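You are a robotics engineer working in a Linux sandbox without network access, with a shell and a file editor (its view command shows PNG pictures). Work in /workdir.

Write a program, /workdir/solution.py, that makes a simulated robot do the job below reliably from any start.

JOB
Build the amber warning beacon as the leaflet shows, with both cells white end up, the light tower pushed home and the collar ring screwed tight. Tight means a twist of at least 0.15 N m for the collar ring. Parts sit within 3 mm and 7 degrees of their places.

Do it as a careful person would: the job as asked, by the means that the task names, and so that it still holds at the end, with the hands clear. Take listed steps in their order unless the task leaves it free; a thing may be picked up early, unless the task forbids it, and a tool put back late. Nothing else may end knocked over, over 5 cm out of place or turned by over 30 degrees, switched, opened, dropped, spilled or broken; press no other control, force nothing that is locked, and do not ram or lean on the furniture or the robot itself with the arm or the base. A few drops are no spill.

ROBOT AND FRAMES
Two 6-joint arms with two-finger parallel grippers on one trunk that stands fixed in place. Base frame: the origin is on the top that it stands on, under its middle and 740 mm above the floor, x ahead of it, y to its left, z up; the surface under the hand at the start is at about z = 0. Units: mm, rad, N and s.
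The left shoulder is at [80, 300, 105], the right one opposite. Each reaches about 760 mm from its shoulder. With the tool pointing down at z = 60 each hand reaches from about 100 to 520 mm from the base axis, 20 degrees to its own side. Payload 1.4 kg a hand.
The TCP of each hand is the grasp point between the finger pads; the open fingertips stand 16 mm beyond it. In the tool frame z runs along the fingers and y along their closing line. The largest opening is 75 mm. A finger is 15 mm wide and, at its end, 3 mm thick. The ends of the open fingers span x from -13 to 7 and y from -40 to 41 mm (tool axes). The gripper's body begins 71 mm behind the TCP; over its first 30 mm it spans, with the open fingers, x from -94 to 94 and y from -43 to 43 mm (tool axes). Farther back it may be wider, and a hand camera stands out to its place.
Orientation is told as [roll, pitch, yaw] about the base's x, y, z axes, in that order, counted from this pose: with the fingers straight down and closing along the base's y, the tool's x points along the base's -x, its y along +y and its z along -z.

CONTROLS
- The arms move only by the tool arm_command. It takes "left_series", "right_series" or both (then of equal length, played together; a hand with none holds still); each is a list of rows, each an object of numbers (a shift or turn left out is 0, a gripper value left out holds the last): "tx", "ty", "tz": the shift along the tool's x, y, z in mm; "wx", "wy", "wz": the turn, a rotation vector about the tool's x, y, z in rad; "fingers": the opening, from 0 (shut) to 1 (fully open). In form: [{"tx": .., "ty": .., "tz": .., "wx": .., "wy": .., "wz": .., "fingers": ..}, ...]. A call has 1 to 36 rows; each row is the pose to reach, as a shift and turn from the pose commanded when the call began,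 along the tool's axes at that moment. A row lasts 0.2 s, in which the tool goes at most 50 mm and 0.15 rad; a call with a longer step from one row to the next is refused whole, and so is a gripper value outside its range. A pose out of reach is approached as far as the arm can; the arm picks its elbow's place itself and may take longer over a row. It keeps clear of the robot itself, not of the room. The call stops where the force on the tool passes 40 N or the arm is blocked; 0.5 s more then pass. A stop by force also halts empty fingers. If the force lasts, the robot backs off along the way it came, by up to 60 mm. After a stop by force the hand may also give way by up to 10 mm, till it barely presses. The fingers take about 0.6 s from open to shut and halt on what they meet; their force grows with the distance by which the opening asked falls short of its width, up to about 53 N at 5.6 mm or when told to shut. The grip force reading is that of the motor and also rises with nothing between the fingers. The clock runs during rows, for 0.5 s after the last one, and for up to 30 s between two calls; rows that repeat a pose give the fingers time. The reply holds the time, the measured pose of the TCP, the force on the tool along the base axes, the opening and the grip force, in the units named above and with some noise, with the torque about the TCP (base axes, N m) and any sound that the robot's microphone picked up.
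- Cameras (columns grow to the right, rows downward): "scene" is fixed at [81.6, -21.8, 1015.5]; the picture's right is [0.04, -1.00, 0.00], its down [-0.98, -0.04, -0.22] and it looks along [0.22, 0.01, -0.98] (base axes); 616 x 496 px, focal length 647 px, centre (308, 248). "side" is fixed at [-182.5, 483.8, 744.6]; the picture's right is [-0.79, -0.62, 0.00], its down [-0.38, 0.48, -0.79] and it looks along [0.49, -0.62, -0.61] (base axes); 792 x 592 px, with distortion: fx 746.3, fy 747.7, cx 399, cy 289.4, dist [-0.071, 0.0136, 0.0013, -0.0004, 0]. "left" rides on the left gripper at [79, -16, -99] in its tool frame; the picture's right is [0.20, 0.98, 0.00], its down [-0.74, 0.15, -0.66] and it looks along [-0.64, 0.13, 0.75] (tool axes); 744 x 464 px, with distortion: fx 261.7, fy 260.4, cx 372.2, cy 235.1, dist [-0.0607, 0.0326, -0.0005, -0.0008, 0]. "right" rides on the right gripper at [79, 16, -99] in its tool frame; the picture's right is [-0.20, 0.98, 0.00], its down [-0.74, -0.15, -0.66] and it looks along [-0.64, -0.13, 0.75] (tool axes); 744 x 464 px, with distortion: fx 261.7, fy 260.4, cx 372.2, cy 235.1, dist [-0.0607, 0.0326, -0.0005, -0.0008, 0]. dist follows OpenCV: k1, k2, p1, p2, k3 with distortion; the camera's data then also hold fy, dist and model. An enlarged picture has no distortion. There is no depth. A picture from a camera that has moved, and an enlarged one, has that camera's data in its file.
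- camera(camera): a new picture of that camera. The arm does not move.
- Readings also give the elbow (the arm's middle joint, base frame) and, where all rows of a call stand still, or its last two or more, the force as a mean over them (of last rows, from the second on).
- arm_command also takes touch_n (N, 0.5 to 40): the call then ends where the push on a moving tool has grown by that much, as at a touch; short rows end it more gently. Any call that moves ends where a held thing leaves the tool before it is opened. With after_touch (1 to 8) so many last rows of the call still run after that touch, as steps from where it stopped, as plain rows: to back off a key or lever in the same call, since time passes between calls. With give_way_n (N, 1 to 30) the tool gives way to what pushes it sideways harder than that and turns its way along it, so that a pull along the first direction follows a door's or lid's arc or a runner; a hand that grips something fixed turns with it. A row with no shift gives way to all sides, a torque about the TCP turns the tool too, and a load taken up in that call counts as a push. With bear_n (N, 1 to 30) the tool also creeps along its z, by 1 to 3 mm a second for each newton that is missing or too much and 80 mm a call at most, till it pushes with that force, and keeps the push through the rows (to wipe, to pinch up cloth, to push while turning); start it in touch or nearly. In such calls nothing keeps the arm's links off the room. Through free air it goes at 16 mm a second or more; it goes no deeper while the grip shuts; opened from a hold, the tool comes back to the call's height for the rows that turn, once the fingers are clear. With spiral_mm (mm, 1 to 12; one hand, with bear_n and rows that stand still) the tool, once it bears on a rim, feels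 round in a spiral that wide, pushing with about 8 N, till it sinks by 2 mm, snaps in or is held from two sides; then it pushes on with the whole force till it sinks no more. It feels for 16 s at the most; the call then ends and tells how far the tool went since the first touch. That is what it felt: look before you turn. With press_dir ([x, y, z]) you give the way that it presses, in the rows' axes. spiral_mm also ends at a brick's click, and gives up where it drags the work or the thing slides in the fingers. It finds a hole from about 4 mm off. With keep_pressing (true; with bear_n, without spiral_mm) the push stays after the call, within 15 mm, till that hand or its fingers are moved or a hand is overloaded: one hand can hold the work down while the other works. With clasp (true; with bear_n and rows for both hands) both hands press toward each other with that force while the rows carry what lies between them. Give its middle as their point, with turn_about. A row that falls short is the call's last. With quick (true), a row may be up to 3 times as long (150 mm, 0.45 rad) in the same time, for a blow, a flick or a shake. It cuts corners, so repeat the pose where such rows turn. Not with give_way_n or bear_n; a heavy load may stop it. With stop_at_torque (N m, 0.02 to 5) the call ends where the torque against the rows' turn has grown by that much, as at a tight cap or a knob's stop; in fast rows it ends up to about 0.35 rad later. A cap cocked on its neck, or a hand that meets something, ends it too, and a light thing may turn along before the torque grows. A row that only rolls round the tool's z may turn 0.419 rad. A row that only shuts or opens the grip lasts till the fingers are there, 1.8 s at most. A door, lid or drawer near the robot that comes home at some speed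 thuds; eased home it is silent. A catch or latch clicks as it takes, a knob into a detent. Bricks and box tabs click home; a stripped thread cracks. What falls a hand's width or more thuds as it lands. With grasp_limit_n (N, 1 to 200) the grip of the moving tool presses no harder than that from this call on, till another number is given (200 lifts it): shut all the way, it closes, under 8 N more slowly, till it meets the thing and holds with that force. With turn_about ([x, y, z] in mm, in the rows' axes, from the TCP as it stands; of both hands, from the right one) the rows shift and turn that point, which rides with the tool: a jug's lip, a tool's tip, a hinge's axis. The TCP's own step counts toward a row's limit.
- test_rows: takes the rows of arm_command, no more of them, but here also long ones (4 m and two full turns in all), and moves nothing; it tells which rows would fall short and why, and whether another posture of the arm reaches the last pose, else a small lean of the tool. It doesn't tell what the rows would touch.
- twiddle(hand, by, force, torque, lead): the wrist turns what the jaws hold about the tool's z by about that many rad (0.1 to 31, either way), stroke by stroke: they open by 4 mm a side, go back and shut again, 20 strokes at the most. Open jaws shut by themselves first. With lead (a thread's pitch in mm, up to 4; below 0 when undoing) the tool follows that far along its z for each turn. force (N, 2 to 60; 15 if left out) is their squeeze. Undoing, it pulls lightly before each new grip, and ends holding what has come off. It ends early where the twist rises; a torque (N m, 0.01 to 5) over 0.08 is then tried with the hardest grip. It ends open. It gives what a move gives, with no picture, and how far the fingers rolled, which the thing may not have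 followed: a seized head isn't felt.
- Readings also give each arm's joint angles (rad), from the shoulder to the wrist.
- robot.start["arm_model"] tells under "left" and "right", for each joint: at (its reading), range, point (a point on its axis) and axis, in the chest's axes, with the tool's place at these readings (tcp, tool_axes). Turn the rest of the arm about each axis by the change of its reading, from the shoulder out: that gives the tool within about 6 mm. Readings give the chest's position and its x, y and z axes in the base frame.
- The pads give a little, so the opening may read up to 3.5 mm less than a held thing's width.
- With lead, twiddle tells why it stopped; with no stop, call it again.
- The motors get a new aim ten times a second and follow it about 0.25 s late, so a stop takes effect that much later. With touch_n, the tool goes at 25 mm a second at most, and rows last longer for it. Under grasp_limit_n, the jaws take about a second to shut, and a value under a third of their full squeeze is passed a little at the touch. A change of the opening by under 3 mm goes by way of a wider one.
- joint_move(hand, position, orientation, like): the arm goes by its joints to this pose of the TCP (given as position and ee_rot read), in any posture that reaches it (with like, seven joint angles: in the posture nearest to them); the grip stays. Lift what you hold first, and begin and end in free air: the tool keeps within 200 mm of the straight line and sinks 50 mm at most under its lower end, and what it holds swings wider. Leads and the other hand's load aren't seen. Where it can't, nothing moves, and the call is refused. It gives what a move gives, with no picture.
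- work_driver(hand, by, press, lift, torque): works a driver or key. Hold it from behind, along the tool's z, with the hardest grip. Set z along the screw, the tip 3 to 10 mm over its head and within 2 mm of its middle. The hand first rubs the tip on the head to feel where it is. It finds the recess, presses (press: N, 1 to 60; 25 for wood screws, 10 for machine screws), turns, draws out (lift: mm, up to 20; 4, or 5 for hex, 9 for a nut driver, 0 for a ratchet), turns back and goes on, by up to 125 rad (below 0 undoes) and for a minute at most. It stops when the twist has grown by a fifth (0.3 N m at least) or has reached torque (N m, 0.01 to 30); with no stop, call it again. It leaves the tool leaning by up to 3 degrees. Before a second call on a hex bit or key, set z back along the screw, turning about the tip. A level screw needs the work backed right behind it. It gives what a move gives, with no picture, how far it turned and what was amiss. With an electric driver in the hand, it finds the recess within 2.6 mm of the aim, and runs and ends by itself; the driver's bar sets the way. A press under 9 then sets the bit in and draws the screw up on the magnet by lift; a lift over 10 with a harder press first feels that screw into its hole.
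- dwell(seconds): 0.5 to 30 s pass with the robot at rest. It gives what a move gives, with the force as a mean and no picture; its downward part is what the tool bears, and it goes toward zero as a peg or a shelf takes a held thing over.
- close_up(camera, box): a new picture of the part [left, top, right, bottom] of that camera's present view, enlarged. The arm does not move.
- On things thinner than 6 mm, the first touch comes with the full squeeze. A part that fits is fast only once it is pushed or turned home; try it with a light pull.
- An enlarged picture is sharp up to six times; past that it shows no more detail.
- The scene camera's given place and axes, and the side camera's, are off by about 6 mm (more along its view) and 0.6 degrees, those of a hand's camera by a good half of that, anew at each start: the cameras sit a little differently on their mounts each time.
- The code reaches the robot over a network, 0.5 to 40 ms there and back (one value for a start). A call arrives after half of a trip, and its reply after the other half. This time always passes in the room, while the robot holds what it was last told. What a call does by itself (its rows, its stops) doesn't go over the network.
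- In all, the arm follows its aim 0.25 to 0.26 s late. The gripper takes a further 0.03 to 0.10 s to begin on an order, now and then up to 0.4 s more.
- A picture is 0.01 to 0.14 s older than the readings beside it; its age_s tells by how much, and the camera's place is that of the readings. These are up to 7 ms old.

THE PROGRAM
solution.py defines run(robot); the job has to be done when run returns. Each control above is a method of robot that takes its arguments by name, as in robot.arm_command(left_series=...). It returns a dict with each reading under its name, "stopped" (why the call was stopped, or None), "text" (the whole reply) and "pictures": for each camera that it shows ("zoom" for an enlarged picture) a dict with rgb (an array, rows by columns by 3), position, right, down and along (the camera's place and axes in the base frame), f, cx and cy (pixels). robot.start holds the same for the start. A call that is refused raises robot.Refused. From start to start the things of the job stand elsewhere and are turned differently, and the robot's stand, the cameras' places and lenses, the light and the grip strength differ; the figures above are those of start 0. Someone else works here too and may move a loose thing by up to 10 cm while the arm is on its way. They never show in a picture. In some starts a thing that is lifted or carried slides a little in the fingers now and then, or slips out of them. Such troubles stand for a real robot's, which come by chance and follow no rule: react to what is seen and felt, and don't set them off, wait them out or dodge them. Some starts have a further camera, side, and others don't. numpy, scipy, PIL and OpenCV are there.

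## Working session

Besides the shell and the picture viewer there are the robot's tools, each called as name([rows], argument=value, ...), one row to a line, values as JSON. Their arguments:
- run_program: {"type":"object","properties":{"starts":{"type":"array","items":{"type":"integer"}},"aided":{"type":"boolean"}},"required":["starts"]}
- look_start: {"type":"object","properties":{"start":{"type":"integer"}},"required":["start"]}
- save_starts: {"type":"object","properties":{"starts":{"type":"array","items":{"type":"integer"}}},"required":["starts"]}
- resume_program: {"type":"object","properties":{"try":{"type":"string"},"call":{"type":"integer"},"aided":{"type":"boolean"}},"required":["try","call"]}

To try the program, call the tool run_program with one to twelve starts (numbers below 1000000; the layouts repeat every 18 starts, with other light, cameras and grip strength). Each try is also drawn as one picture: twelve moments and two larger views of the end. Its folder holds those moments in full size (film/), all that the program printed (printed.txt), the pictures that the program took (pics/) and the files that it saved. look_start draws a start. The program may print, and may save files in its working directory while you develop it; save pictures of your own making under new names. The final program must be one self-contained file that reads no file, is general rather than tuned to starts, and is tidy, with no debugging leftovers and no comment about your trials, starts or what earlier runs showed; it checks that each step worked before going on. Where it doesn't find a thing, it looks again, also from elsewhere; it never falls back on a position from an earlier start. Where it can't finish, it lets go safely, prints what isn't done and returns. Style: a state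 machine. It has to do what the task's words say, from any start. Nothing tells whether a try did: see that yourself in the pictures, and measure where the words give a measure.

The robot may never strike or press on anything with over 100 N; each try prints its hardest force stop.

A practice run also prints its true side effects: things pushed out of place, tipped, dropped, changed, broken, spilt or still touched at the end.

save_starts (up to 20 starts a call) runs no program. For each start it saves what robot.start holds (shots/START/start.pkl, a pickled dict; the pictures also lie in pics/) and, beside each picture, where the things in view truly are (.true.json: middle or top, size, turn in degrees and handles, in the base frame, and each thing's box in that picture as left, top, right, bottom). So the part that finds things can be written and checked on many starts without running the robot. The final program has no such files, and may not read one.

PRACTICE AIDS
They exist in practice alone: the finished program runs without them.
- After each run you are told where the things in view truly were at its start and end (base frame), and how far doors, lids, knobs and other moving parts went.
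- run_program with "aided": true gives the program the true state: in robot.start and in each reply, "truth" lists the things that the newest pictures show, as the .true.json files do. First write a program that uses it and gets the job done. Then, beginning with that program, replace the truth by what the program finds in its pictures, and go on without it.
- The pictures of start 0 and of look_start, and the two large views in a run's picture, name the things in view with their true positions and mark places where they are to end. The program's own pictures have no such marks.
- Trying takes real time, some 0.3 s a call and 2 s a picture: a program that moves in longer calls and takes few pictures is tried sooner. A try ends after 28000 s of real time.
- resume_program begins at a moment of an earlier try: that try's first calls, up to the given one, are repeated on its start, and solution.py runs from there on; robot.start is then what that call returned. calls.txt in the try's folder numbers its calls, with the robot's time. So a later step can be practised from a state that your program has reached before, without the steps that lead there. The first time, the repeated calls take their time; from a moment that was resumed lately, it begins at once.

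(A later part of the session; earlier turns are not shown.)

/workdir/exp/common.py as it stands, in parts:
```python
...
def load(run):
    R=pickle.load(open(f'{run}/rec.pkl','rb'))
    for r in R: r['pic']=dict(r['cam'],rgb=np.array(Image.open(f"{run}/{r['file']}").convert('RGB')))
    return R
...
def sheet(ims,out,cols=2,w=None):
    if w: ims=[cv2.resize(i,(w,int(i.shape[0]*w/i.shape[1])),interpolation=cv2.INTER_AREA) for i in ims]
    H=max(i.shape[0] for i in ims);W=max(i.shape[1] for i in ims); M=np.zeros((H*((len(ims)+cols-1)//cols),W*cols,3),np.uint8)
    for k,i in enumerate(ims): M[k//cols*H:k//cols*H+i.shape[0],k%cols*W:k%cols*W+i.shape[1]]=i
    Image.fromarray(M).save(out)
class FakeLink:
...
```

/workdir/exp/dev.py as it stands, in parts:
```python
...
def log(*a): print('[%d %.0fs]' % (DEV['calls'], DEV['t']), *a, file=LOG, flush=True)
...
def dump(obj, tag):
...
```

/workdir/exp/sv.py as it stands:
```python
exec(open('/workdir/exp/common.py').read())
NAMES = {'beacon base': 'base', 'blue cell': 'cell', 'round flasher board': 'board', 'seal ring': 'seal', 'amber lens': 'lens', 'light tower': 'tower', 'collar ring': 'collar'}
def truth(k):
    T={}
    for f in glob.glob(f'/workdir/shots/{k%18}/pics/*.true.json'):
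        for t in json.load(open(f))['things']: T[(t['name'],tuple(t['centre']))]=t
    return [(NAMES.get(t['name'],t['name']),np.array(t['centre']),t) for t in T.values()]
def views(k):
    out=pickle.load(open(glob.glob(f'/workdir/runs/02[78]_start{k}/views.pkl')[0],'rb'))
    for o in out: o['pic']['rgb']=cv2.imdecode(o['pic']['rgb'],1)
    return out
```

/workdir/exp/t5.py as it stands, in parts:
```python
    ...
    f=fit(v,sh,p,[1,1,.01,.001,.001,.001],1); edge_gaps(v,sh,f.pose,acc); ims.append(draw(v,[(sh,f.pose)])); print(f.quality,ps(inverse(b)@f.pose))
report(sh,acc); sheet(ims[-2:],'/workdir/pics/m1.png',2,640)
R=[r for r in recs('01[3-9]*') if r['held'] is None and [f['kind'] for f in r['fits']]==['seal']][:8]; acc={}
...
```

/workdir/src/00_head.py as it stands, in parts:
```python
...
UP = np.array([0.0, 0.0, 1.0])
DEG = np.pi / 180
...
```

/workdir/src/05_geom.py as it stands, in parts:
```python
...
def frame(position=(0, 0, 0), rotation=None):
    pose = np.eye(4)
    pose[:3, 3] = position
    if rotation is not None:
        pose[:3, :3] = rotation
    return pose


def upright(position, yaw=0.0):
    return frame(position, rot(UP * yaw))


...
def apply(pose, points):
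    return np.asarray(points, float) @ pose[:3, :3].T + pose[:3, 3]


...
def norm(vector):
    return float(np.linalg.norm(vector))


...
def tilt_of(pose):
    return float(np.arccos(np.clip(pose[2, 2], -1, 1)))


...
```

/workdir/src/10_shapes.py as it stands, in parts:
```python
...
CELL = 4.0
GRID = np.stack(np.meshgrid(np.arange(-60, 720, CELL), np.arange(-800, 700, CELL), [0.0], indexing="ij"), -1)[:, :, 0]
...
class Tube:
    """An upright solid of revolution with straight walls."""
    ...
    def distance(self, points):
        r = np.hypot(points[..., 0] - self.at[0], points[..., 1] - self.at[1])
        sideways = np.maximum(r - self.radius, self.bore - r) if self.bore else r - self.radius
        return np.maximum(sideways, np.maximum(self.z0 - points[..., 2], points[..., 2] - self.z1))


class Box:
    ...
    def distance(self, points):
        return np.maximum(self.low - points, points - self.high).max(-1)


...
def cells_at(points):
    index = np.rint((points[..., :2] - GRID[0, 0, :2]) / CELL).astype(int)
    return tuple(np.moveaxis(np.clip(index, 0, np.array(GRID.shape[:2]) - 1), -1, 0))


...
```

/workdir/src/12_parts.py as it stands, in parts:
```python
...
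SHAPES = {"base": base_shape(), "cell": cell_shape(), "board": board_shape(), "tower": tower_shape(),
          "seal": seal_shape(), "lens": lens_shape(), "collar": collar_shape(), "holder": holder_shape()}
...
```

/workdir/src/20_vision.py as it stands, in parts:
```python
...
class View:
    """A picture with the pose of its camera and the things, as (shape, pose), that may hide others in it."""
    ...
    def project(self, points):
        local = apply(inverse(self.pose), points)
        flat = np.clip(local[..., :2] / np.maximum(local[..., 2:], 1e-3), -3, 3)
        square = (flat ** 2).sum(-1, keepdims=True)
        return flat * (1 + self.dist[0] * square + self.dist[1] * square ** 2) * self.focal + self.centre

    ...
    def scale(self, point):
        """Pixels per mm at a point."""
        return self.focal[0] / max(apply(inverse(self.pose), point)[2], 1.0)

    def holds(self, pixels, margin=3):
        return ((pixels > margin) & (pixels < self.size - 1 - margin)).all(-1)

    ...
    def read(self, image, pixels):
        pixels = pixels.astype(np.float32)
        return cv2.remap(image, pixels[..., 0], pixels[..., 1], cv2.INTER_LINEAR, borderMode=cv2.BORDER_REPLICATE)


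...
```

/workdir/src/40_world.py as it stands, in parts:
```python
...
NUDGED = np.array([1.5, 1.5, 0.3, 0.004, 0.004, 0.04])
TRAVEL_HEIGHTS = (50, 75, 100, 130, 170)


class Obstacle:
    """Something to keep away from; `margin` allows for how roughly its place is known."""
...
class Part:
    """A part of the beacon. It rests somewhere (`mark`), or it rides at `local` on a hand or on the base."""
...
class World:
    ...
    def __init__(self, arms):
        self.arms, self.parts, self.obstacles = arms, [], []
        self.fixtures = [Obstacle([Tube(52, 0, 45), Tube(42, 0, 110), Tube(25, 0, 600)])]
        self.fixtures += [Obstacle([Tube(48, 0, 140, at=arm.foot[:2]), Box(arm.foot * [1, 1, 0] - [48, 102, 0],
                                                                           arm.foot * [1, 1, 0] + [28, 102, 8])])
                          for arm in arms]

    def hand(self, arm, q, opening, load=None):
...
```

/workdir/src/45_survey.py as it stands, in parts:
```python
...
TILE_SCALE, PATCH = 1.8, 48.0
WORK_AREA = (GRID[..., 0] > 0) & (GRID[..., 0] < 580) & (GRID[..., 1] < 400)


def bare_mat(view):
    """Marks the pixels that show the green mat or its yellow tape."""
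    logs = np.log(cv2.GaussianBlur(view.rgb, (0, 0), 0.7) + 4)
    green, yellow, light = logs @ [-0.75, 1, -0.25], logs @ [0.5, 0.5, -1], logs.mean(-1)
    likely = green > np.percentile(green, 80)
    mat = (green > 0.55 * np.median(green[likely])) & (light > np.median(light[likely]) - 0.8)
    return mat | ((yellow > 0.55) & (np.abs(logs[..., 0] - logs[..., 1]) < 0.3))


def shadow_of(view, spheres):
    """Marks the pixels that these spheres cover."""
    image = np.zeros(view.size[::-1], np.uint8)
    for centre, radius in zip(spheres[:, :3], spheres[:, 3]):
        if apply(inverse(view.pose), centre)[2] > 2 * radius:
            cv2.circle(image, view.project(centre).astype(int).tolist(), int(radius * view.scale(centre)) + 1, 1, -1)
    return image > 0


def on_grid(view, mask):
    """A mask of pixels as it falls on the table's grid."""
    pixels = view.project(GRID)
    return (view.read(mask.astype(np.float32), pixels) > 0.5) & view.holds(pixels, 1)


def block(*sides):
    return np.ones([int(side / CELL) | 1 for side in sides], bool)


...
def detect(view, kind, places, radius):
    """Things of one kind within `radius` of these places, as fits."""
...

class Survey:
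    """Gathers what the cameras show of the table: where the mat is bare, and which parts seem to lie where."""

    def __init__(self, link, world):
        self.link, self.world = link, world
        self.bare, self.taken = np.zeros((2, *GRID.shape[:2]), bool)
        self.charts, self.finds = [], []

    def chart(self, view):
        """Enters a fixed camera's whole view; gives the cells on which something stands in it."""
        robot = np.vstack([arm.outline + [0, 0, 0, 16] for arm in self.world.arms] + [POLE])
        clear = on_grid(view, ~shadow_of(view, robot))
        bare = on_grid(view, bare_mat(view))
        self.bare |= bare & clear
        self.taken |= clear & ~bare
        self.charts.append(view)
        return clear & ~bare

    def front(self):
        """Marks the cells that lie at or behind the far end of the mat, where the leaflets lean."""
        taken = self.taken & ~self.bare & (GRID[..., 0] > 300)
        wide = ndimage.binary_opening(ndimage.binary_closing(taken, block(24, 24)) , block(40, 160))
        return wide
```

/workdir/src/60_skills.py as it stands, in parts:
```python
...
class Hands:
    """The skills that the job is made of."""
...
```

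```bash
cd /workdir && python - <<'EOF'
s=open('src/45_survey.py').read()
a=s.index('class Survey:')
s=s[:a]+'''class Chart:
    """What the fixed cameras have shown of each cell of the table: bare mat, something pale, or anything else."""

    def __init__(self, arms):
        self.arms, self.views = arms, []
        self.bare, self.pale, self.seen = np.zeros((3, *GRID.shape[:2]), bool)

    def enter(self, view):
        """Enters a camera's whole view; gives the cells on which it shows something other than the robot."""
        robot = np.vstack([arm.outline + [0, 0, 0, 16] for arm in self.arms] + [POLE])
        clear = on_grid(view, ~shadow_of(view, robot))
        bare, pale = (on_grid(view, mask) & clear for mask in surfaces(view))
        self.bare, self.pale, self.seen = self.bare | bare, self.pale | pale, self.seen | clear
        self.views.append(view)
        return clear & ~bare

    def beyond(self):
        """Marks the cells behind the line along which the mat ends in pale paper or wall."""
        x, y = GRID[:, 0, 0], GRID[0, :, 1]
        bare = ndimage.binary_opening(self.bare, block(8, 8))

        def share(mask, start, length):
            return np.mean([np.roll(mask, -k, 0) for k in range(int(start / CELL), int((start + length) / CELL))], 0)

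        ends = (share(bare, -12, 12) > 0.6) & (share(bare, 0, 90) == 0) & (share(self.pale, 0, 20) > 0.3)
        ends &= ((x > 300) & (x < x[-1] - 90))[:, None]
        known = ends.any(0) | bare[x > x[-1] - 110].any(0)
        known &= ndimage.uniform_filter1d(known.astype(float), 15) > 0.4
        if not known.any():
            return GRID[..., 0] > np.max(x[bare.any(1)], initial=400)
        limits = np.where(ends.any(0), x[ends.argmax(0)], x[-1] - 90)[known]
        limits = ndimage.median_filter(limits, 21, mode="nearest")
        sides = np.clip(np.searchsorted(y[known], y) + [[-1], [0]], 0, len(limits) - 1)
        return GRID[..., 0] >= ndimage.minimum_filter1d(limits[sides].min(0), 7)

    def wall(self):
        """How far to the right the mat is seen to reach."""
        bare = ndimage.binary_opening(self.bare & (GRID[..., 0] < 480), block(20, 20))
        return np.percentile(GRID[0, bare.argmax(1)[bare.any(1)], 1], 25) if bare.any() else -440.0

    def clutter(self, parts):
        """Marks the cells that are covered by something other than these parts."""
        covered = self.seen & ~self.bare & ~self.beyond() & (GRID[..., 1] > self.wall() + 20) & (GRID[..., 0] > 0)
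        for view, part in itertools.product(self.views, parts):
            image = np.zeros(view.size[::-1], np.uint8)
            points = np.vstack([part.points, part.points * [1, 1, 0]])
            cv2.fillConvexPoly(image, cv2.convexHull(view.project(points).astype(np.int32)), 1)
            covered &= ~ndimage.binary_dilation(on_grid(view, image), block(28, 28))
        return ndimage.binary_opening(covered, block(12, 12))
'''
a=s.index('def bare_mat'); b=s.index('def shadow_of')
s=s[:a]+'''def surfaces(view):
    """Marks the pixels that show the green mat or its yellow tape, and those that show something pale."""
    logs = np.log(cv2.GaussianBlur(view.rgb, (0, 0), 0.7) + 4)
    green, yellow, light = logs @ [-0.75, 1, -0.25], logs @ [0.5, 0.5, -1], logs.mean(-1)
    likely = (green > np.percentile(green, 80)) & (light > np.percentile(light, 30))
    light = light - np.median(light[likely])
    mat = (green > 0.55 * np.median(green[likely])) & (light > -0.8)
    mat |= (yellow > 0.4) & (logs[..., 0] - logs[..., 1] < 0.25) & (light > -0.4)
    return mat, ~mat & (light > -0.5) & (np.ptp(logs, axis=-1) < 0.25)


'''+s[b:]
s=s.replace('WORK_AREA =','''POLE = np.array([(-0.12 * z, 0, z, 50 if z < 120 else 30) for z in range(0, 500, 25)])
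WORK_AREA =''')
open('src/45_survey.py','w').write(s)
EOF
cat > exp/t7.py <<'EOF'
exec(open('/workdir/exp/sv.py').read())
ims=[]
for k in map(int,sys.argv[1:]):
    link=FakeLink(k); H=Hands(link); C=Chart(H.arms); V=views(k)
    for o in V:
        if o['tag'] in('scene','side'): link.reply={**link.reply,**o['reply']}; C.enter(View(o['pic']))
    parts=[Part(n,upright(c*[1,1,0]+UP*(25 if n=='seal' else 0))) for n,c,t in truth(k) if n in SHAPES]
    s=[(c,t) for n,c,t in truth(k) if n=='seal'][0]; parts.append(Part('holder',upright(s[0]*[1,1,0],(s[1]['yaw']-90)*DEG)))
    im=np.zeros((*GRID.shape[:2],3),np.uint8); im[C.seen]=(90,90,90); im[C.pale]=(220,220,220); im[C.bare]=(40,140,60)
    b=C.beyond(); im[b]=im[b]//2+np.array([0,0,120],np.uint8); im[C.clutter(parts)]=(255,0,0); w=C.wall(); im[:,np.abs(GRID[0,:,1]-w)<3]=(255,255,0)
    for n,c,t in truth(k):
        if n=='leaflet': im[cells_at(np.array([[c[0]-97,c[1]+d] for d in range(-210,211,2)]))]=(255,0,255)
    im=cv2.resize(im[::-1,::-1],None,fx=1.3,fy=1.3,interpolation=cv2.INTER_NEAREST); cv2.putText(im,f'{k} {w:.0f}',(4,245),0,.5,(255,255,0),1); ims.append(im)
sheet(ims,'/workdir/pics/m1.png',3)
EOF
python exp/t7.py $(seq 0 17)
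```

```text
(no output)
```

View /workdir/pics/m1.png

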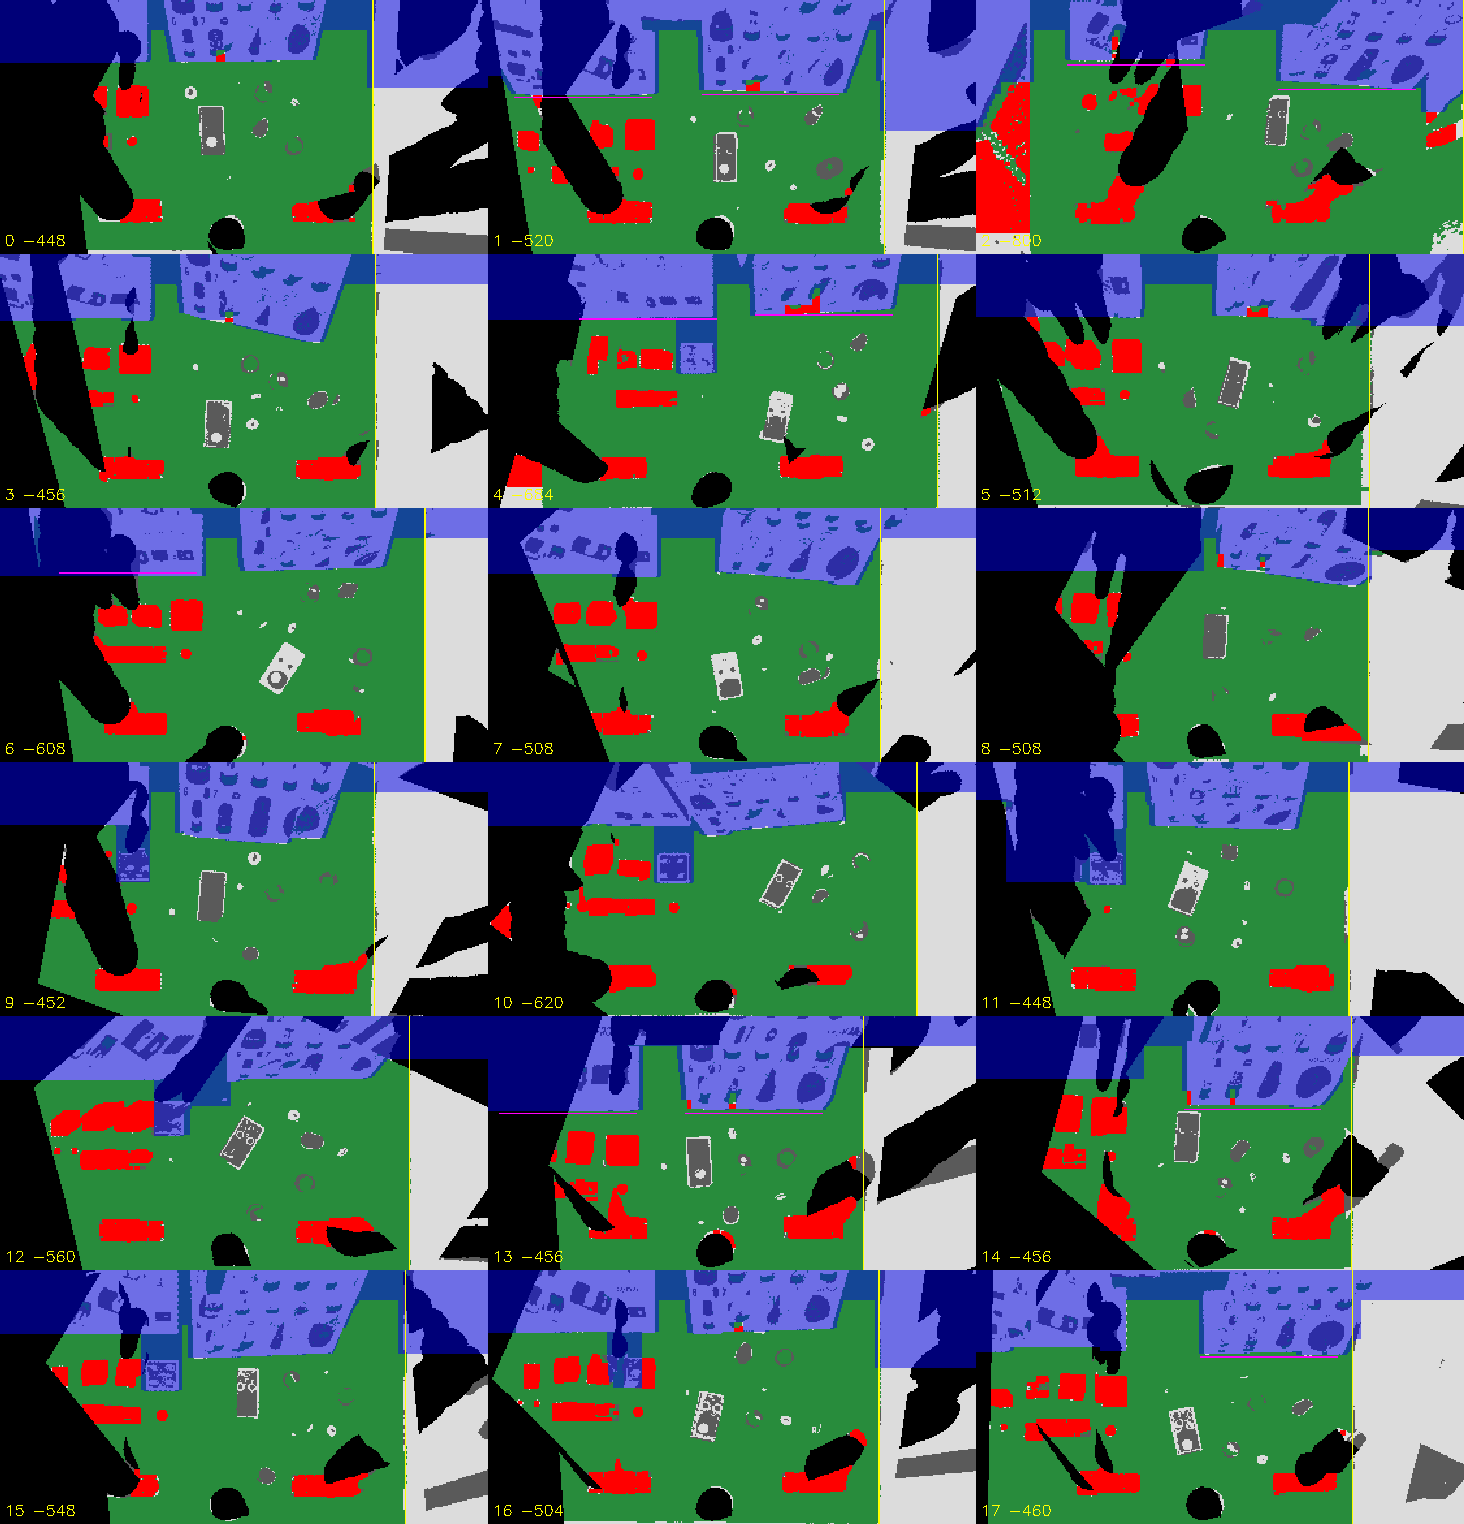

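```bash
cd /workdir && python - <<'EOF'
s=open('src/45_survey.py').read()
a=s.index('def surfaces'); b=s.index('def shadow_of')
s=s[:a]+'''def surfaces(view):
    """Marks the pixels that show the green mat, and those that show something pale. The brightest things in a
    fixed camera's view are white, which tells its colour cast."""
    logs = np.log(cv2.GaussianBlur(view.rgb, (0, 0), 0.7) + 4)
    darkest = logs.min(-1)
    logs -= np.median(logs[darkest >= np.percentile(darkest, 96)], 0)
    green, light = logs @ [-0.75, 1, -0.25], logs.mean(-1)
    likely = (green >= np.percentile(green, 88)) & (light >= np.percentile(light, 15))
    green, light = green / np.median(green[likely]), light - np.median(light[likely])
    mat = (green > 0.5) & (light > -0.8)
    return mat, ~mat & (light > -0.5) & (green > -0.3) & (np.ptp(logs, axis=-1) < 0.25)


'''+s[b:]
s=s.replace('''        robot = np.vstack([arm.outline + [0, 0, 0, 16] for arm in self.arms] + [POLE])
        clear = on_grid(view, ~shadow_of(view, robot))
''','''        feet = [[*arm.foot[:2], z, 50] for arm in self.arms for z in (30, 70, 110)]
        robot = np.vstack([POLE, feet, *(arm.outline + [0, 0, 0, 16] for arm in self.arms)])
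        clear = on_grid(view, ~shadow_of(view, robot))
        for arm in self.arms:
            clear &= FOOT_PLATE.distance(GRID - arm.foot * [1, 1, 0]) > 16
''')
s=s.replace("limits = ndimage.median_filter(limits, 21, mode","limits = ndimage.median_filter(limits, 41, mode")
s=s.replace("return ndimage.binary_opening(covered, block(12, 12))","return ndimage.binary_opening(covered, block(28, 28))")
open('src/45_survey.py','w').write(s)
s=open('src/40_world.py').read()
s=s.replace('''        self.fixtures += [Obstacle([Tube(48, 0, 140, at=arm.foot[:2]), Box(arm.foot * [1, 1, 0] - [48, 102, 0],
                                                                           arm.foot * [1, 1, 0] + [28, 102, 8])])
                          for arm in arms]
''','''        self.fixtures += [Obstacle([Tube(48, 0, 140), FOOT_PLATE], frame(arm.foot * [1, 1, 0])) for arm in arms]
''').replace("TRAVEL_HEIGHTS = (50, 75, 100, 130, 170)\n","TRAVEL_HEIGHTS = (50, 75, 100, 130, 170)\nFOOT_PLATE = Box((-48, -102, 0), (28, 102, 8))\n")
open('src/40_world.py','w').write(s)
EOF
sed -i 's/fx=1.3,fy=1.3/fx=1,fy=1/; s/(4,245)/(4,190)/; s/m1.png.,3)/m1.png'"'"',4)/' exp/t7.py; python exp/t7.py $(seq 0 17)
```

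```text
(no output)
```

View /workdir/pics/m1.png

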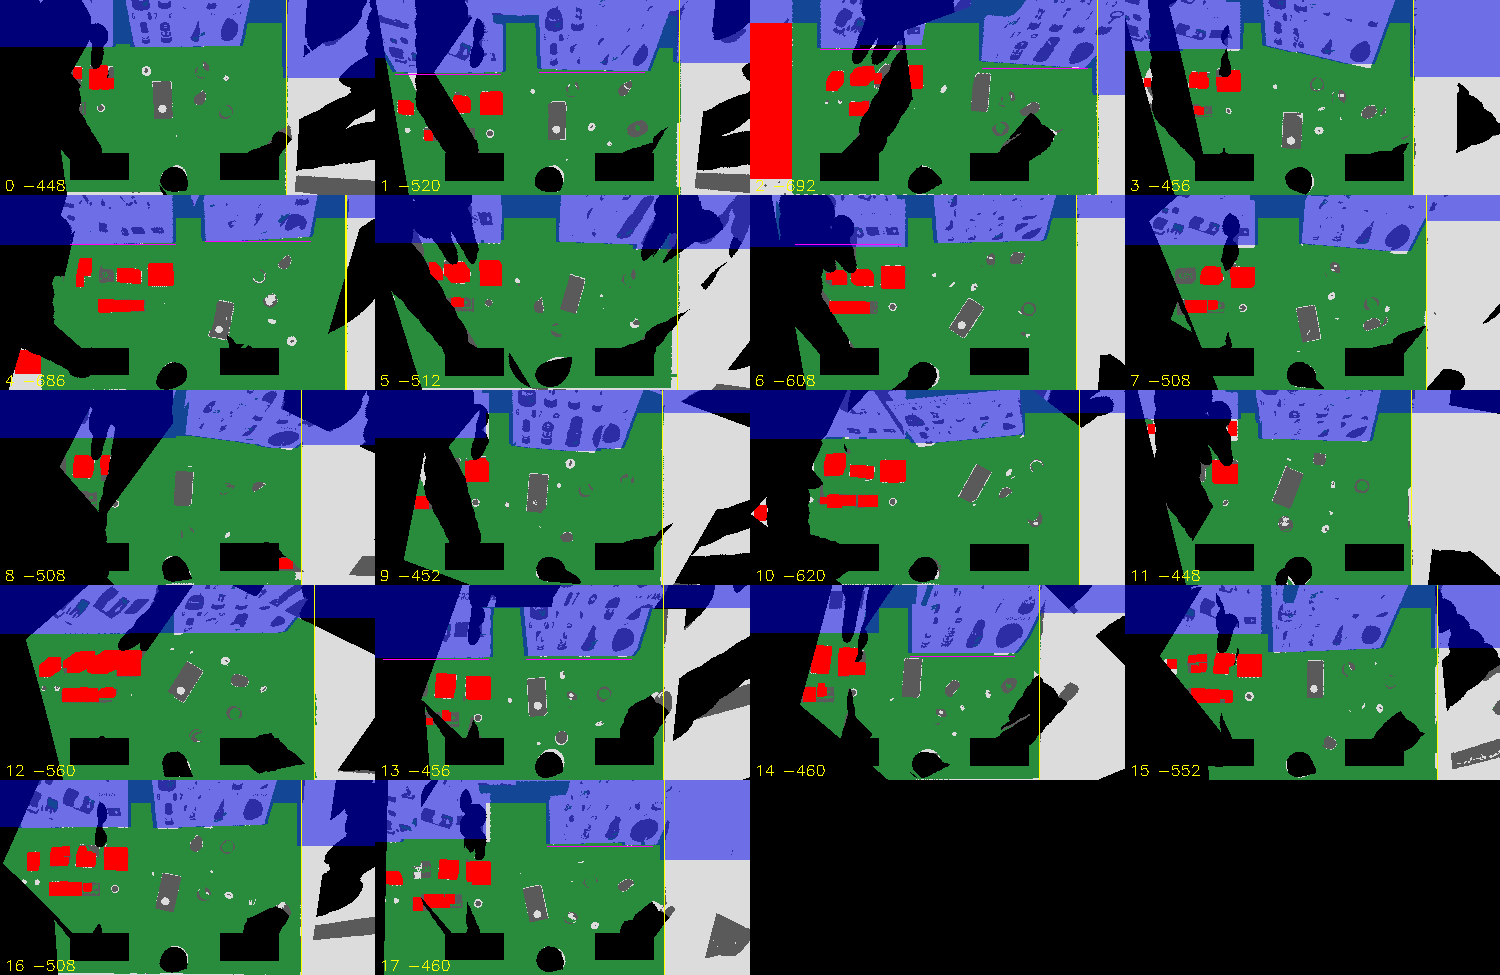

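```bash
cd /workdir && python - <<'EOF'
s=open('src/45_survey.py').read()
s=s.replace("block(28, 28))\n","block(12, 12))\n") if False else s
s=s.replace("return ndimage.binary_opening(covered, block(28, 28))","return ndimage.binary_opening(covered, block(12, 12))")
s=s.replace('''    green, light = logs @ [-0.75, 1, -0.25], logs.mean(-1)
''','''    green, blue, light = logs @ [-0.75, 1, -0.25], logs @ [0, -1, 1], logs.mean(-1)
''').replace("mat = (green > 0.5) & (light > -0.8)","mat = (green > 0.5) & (light > -0.8) & (blue < 0.15)")
s+='''

def patches(marked):
    """The middles of the squares of the work area in which cells are marked."""
    marked = ndimage.binary_fill_holes(ndimage.binary_opening(marked, np.ones((2, 2)))) & WORK_AREA
    squares = np.unique(np.floor(GRID[marked] / PATCH), axis=0)
    return (squares + [0.5, 0.5, 0]) * PATCH
'''
open('src/45_survey.py','w').write(s)
EOF
cat > exp/t8.py <<'EOF'
exec(open('/workdir/exp/sv.py').read())
KINDS=['base','cell','board','tower','seal','lens','collar']
for k in map(int,sys.argv[1:]):
    link=FakeLink(k); H=Hands(link); C=Chart(H.arms); V=views(k); T=[(n,c) for n,c,t in truth(k) if n in KINDS]; out=[]; t0=time.time(); rnd=0
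    for o in V:
        if o['tag']=='scene':
            link.reply={**link.reply,**o['reply']}; m=C.enter(View(o['pic'])); rnd+=1
            P=patches(m&~C.beyond()&(GRID[...,1]>C.wall()+10)); done=np.zeros(len(P),bool)
        if o['tag']=='scene_tile':
            v=View(o['pic']); px=v.project(P+UP*15); ok=v.holds(px,45*v.scale(P.mean(0)))&~done; done|=ok
            for kind in KINDS:
                for f in detect(v,kind,P[ok],PATCH*.72):
                    c=apply(f.pose,SHAPES[kind].cloud).mean(0); d=min(norm(c[:2]-p[:2]) for n,p in T if n==kind)
                    out.append((k,rnd,kind,d,f.quality,f.count,f.score,tilt_of(f.pose),*c))
    pickle.dump(out,open(f'/tmp/det{k}.pkl','wb')); print(k,len(P),done.sum(),len(out),'%.0fs'%(time.time()-t0),flush=True)
EOF
(OMP_NUM_THREADS=1 python exp/t8.py 0 1 2 3 4 5 6 7 8 & OMP_NUM_THREADS=1 python exp/t8.py 9 10 11 12 13 14 15 16 17; wait) | tr '\n' ';'
cat > exp/t9.py <<'EOF'
import pickle,numpy as np
D=[r for k in range(18) for r in pickle.load(open(f'/tmp/det{k}.pkl','rb'))]
for kind in ['base','cell','board','tower','seal','lens','collar']:
    R=[r for r in D if r[2]==kind]; best={}
    for r in R:
        key=(r[0],r[1],int(r[8]//60),int(r[9]//60)) if r[3]>=22 or kind=='cell' else (r[0],r[1])
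        if key not in best or r[4]*r[6]>best[key][4]*best[key][6]: best[key]=r
    tr=sorted([r for r in best.values() if r[3]<22],key=lambda r:r[4]*r[6]); fa=sorted([r for r in best.values() if r[3]>=22],key=lambda r:-r[4]*r[6])
    f=lambda r:'%d:%.2f/%.2f'%(r[0],r[4],r[6])
    print(kind,len(tr),'median %.2f/%.2f'%(np.median([r[4] for r in tr]),np.median([r[6] for r in tr])),'err %.0f %.0f'%(np.median([r[3] for r in tr]),max(r[3] for r in tr)),'\n  worst true',*map(f,tr[:9]),'\n  best false',*[f(r)+'@%d,%d'%r[8:10] for r in fa[:5]])
EOF
python exp/t9.py
```

```text
Still running in the background as job /tmp/bash_jobs.1000/324ddae25135 (pid 4413).
```

```bash
cat /tmp/bash_jobs.1000/324ddae25135/stdout /tmp/bash_jobs.1000/324ddae25135/stderr | cut -c1-900
```

```text
0 34 13 207 57s;9 30 20 224 79s;1 52 26 277 92s;2 28 17 202 80s;10 72 59 460 159s;3 39 20 226 67s;11 37 25 234 71s;12 33 29 310 83s;4 59 38 361 99s;13 43 16 215 51s;5 54 27 296 82s;14 34 24 276 92s;6 54 22 221 73s;15 45 27 200 75s;7 33 23 210 74s;16 48 16 218 65s;8 25 19 237 67s;17 48 23 276 61s;base 27 median 0.69/0.60 err 11 22 
  worst true 4:0.56/0.30 4:0.56/0.32 17:0.59/0.42 5:0.52/0.56 6:0.58/0.55 10:0.62/0.53 11:0.61/0.59 11:0.61/0.59 10:0.70/0.52 
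  best false 10:0.67/0.52@204,-441 17:0.31/0.33@179,44 4:0.26/0.36@181,-177 17:0.28/0.32@179,44 2:0.28/0.31@203,-300
cell 52 median 0.83/0.51 err 10 21 
  worst true 15:0.28/0.25 5:0.52/0.41 5:0.52/0.41 0:0.73/0.32 0:0.73/0.32 7:0.74/0.35 7:0.74/0.35 4:0.76/0.37 12:0.75/0.38 
  best false 4:0.34/0.43@271,144 10:0.30/0.48@276,215 10:0.32/0.44@277,216 4:0.37/0.36@278,144 17:0.38/0.33@151,-91
board 28 median 0.88/0.70 err 11 21 
  worst true 10:0.56/0.42 10:0.57/0.54 3:0.74/0.48 3:0.68/0.59 5:0.71/0.58 14:0.79/0.62 5:0.79/0.70 4:0.84/0.69 4:0.85/0.68 
  best false 8:0.28/0.31@313,-203 14:0.28/0.27@181,-47 8:0.23/0.31@314,-203 14:0.26/0.27@181,-47 7:0.24/0.29@406,-123
tower 28 median 0.89/0.77 err 13 20 
  worst true 9:0.50/0.41 9:0.50/0.41 2:0.68/0.68 2:0.74/0.69 6:0.71/0.73 4:0.79/0.66 12:0.78/0.74 3:0.85/0.70 8:0.78/0.78 
  best false 4:0.45/0.41@275,180 4:0.45/0.41@275,180 4:0.41/0.40@275,178 4:0.41/0.40@275,178 14:0.37/0.37@280,22
seal 34 median 0.99/0.92 err 10 20 
  worst true 6:0.68/0.65 5:0.74/0.78 4:1.00/0.82 8:0.91/0.92 4:1.00/0.85 10:0.99/0.87 10:1.00/0.88 2:0.94/0.94 12:0.99/0.90 
  best false 10:0.40/0.37@306,-328 13:0.36/0.37@103,-48 13:0.34/0.39@106,-48 10:0.38/0.34@303,-326 8:0.38/0.31@329,-324
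lens 30 median 0.70/0.84 err 12 22 
  worst true 17:0.36/0.39 1:0.37/0.41 2:0.53/0.58 15:0.50/0.85 15:0.51/0.84 9:0.61/0.70 10:0.52/0.87 9:0.64/0.71 10:0.60/0.78 
  best false 8:0.39/0.50@275,-40 8:0.38/0.50@274,-40 10:0.36/0.50@302,-183 11:0.38/0.48@298,61 11:0.35/0.48@297,61
collar 22 median 0.83/0.68 err 10 17 
  worst true 10:0.28/0.24 1:0.44/0.32 4:0.38/0.40 15:0.72/0.54 0:0.74/0.52 5:0.61/0.66 5:0.65/0.66 17:0.73/0.61 6:0.81/0.59 
  best false 10:0.47/0.54@558,-326 10:0.42/0.54@414,-454 4:0.47/0.44@294,-386 0:0.46/0.42@433,-108 4:0.67/0.28@296,-380
```

```bash
cd /workdir && ls && wc -l src/*.py
```

```text
__pycache__
build.sh
exp
kin.py
lg.sh
mont.py
pics
runs
sh.sh
shots
show_truth.py
solution.py
src
start0
   22 src/00_head.py
   73 src/05_geom.py
  148 src/10_shapes.py
   96 src/12_parts.py
  168 src/20_vision.py
  293 src/30_arm.py
   83 src/35_calib.py
  144 src/40_world.py
  121 src/45_survey.py
  216 src/50_plan.py
  190 src/60_skills.py
 1554 total
```

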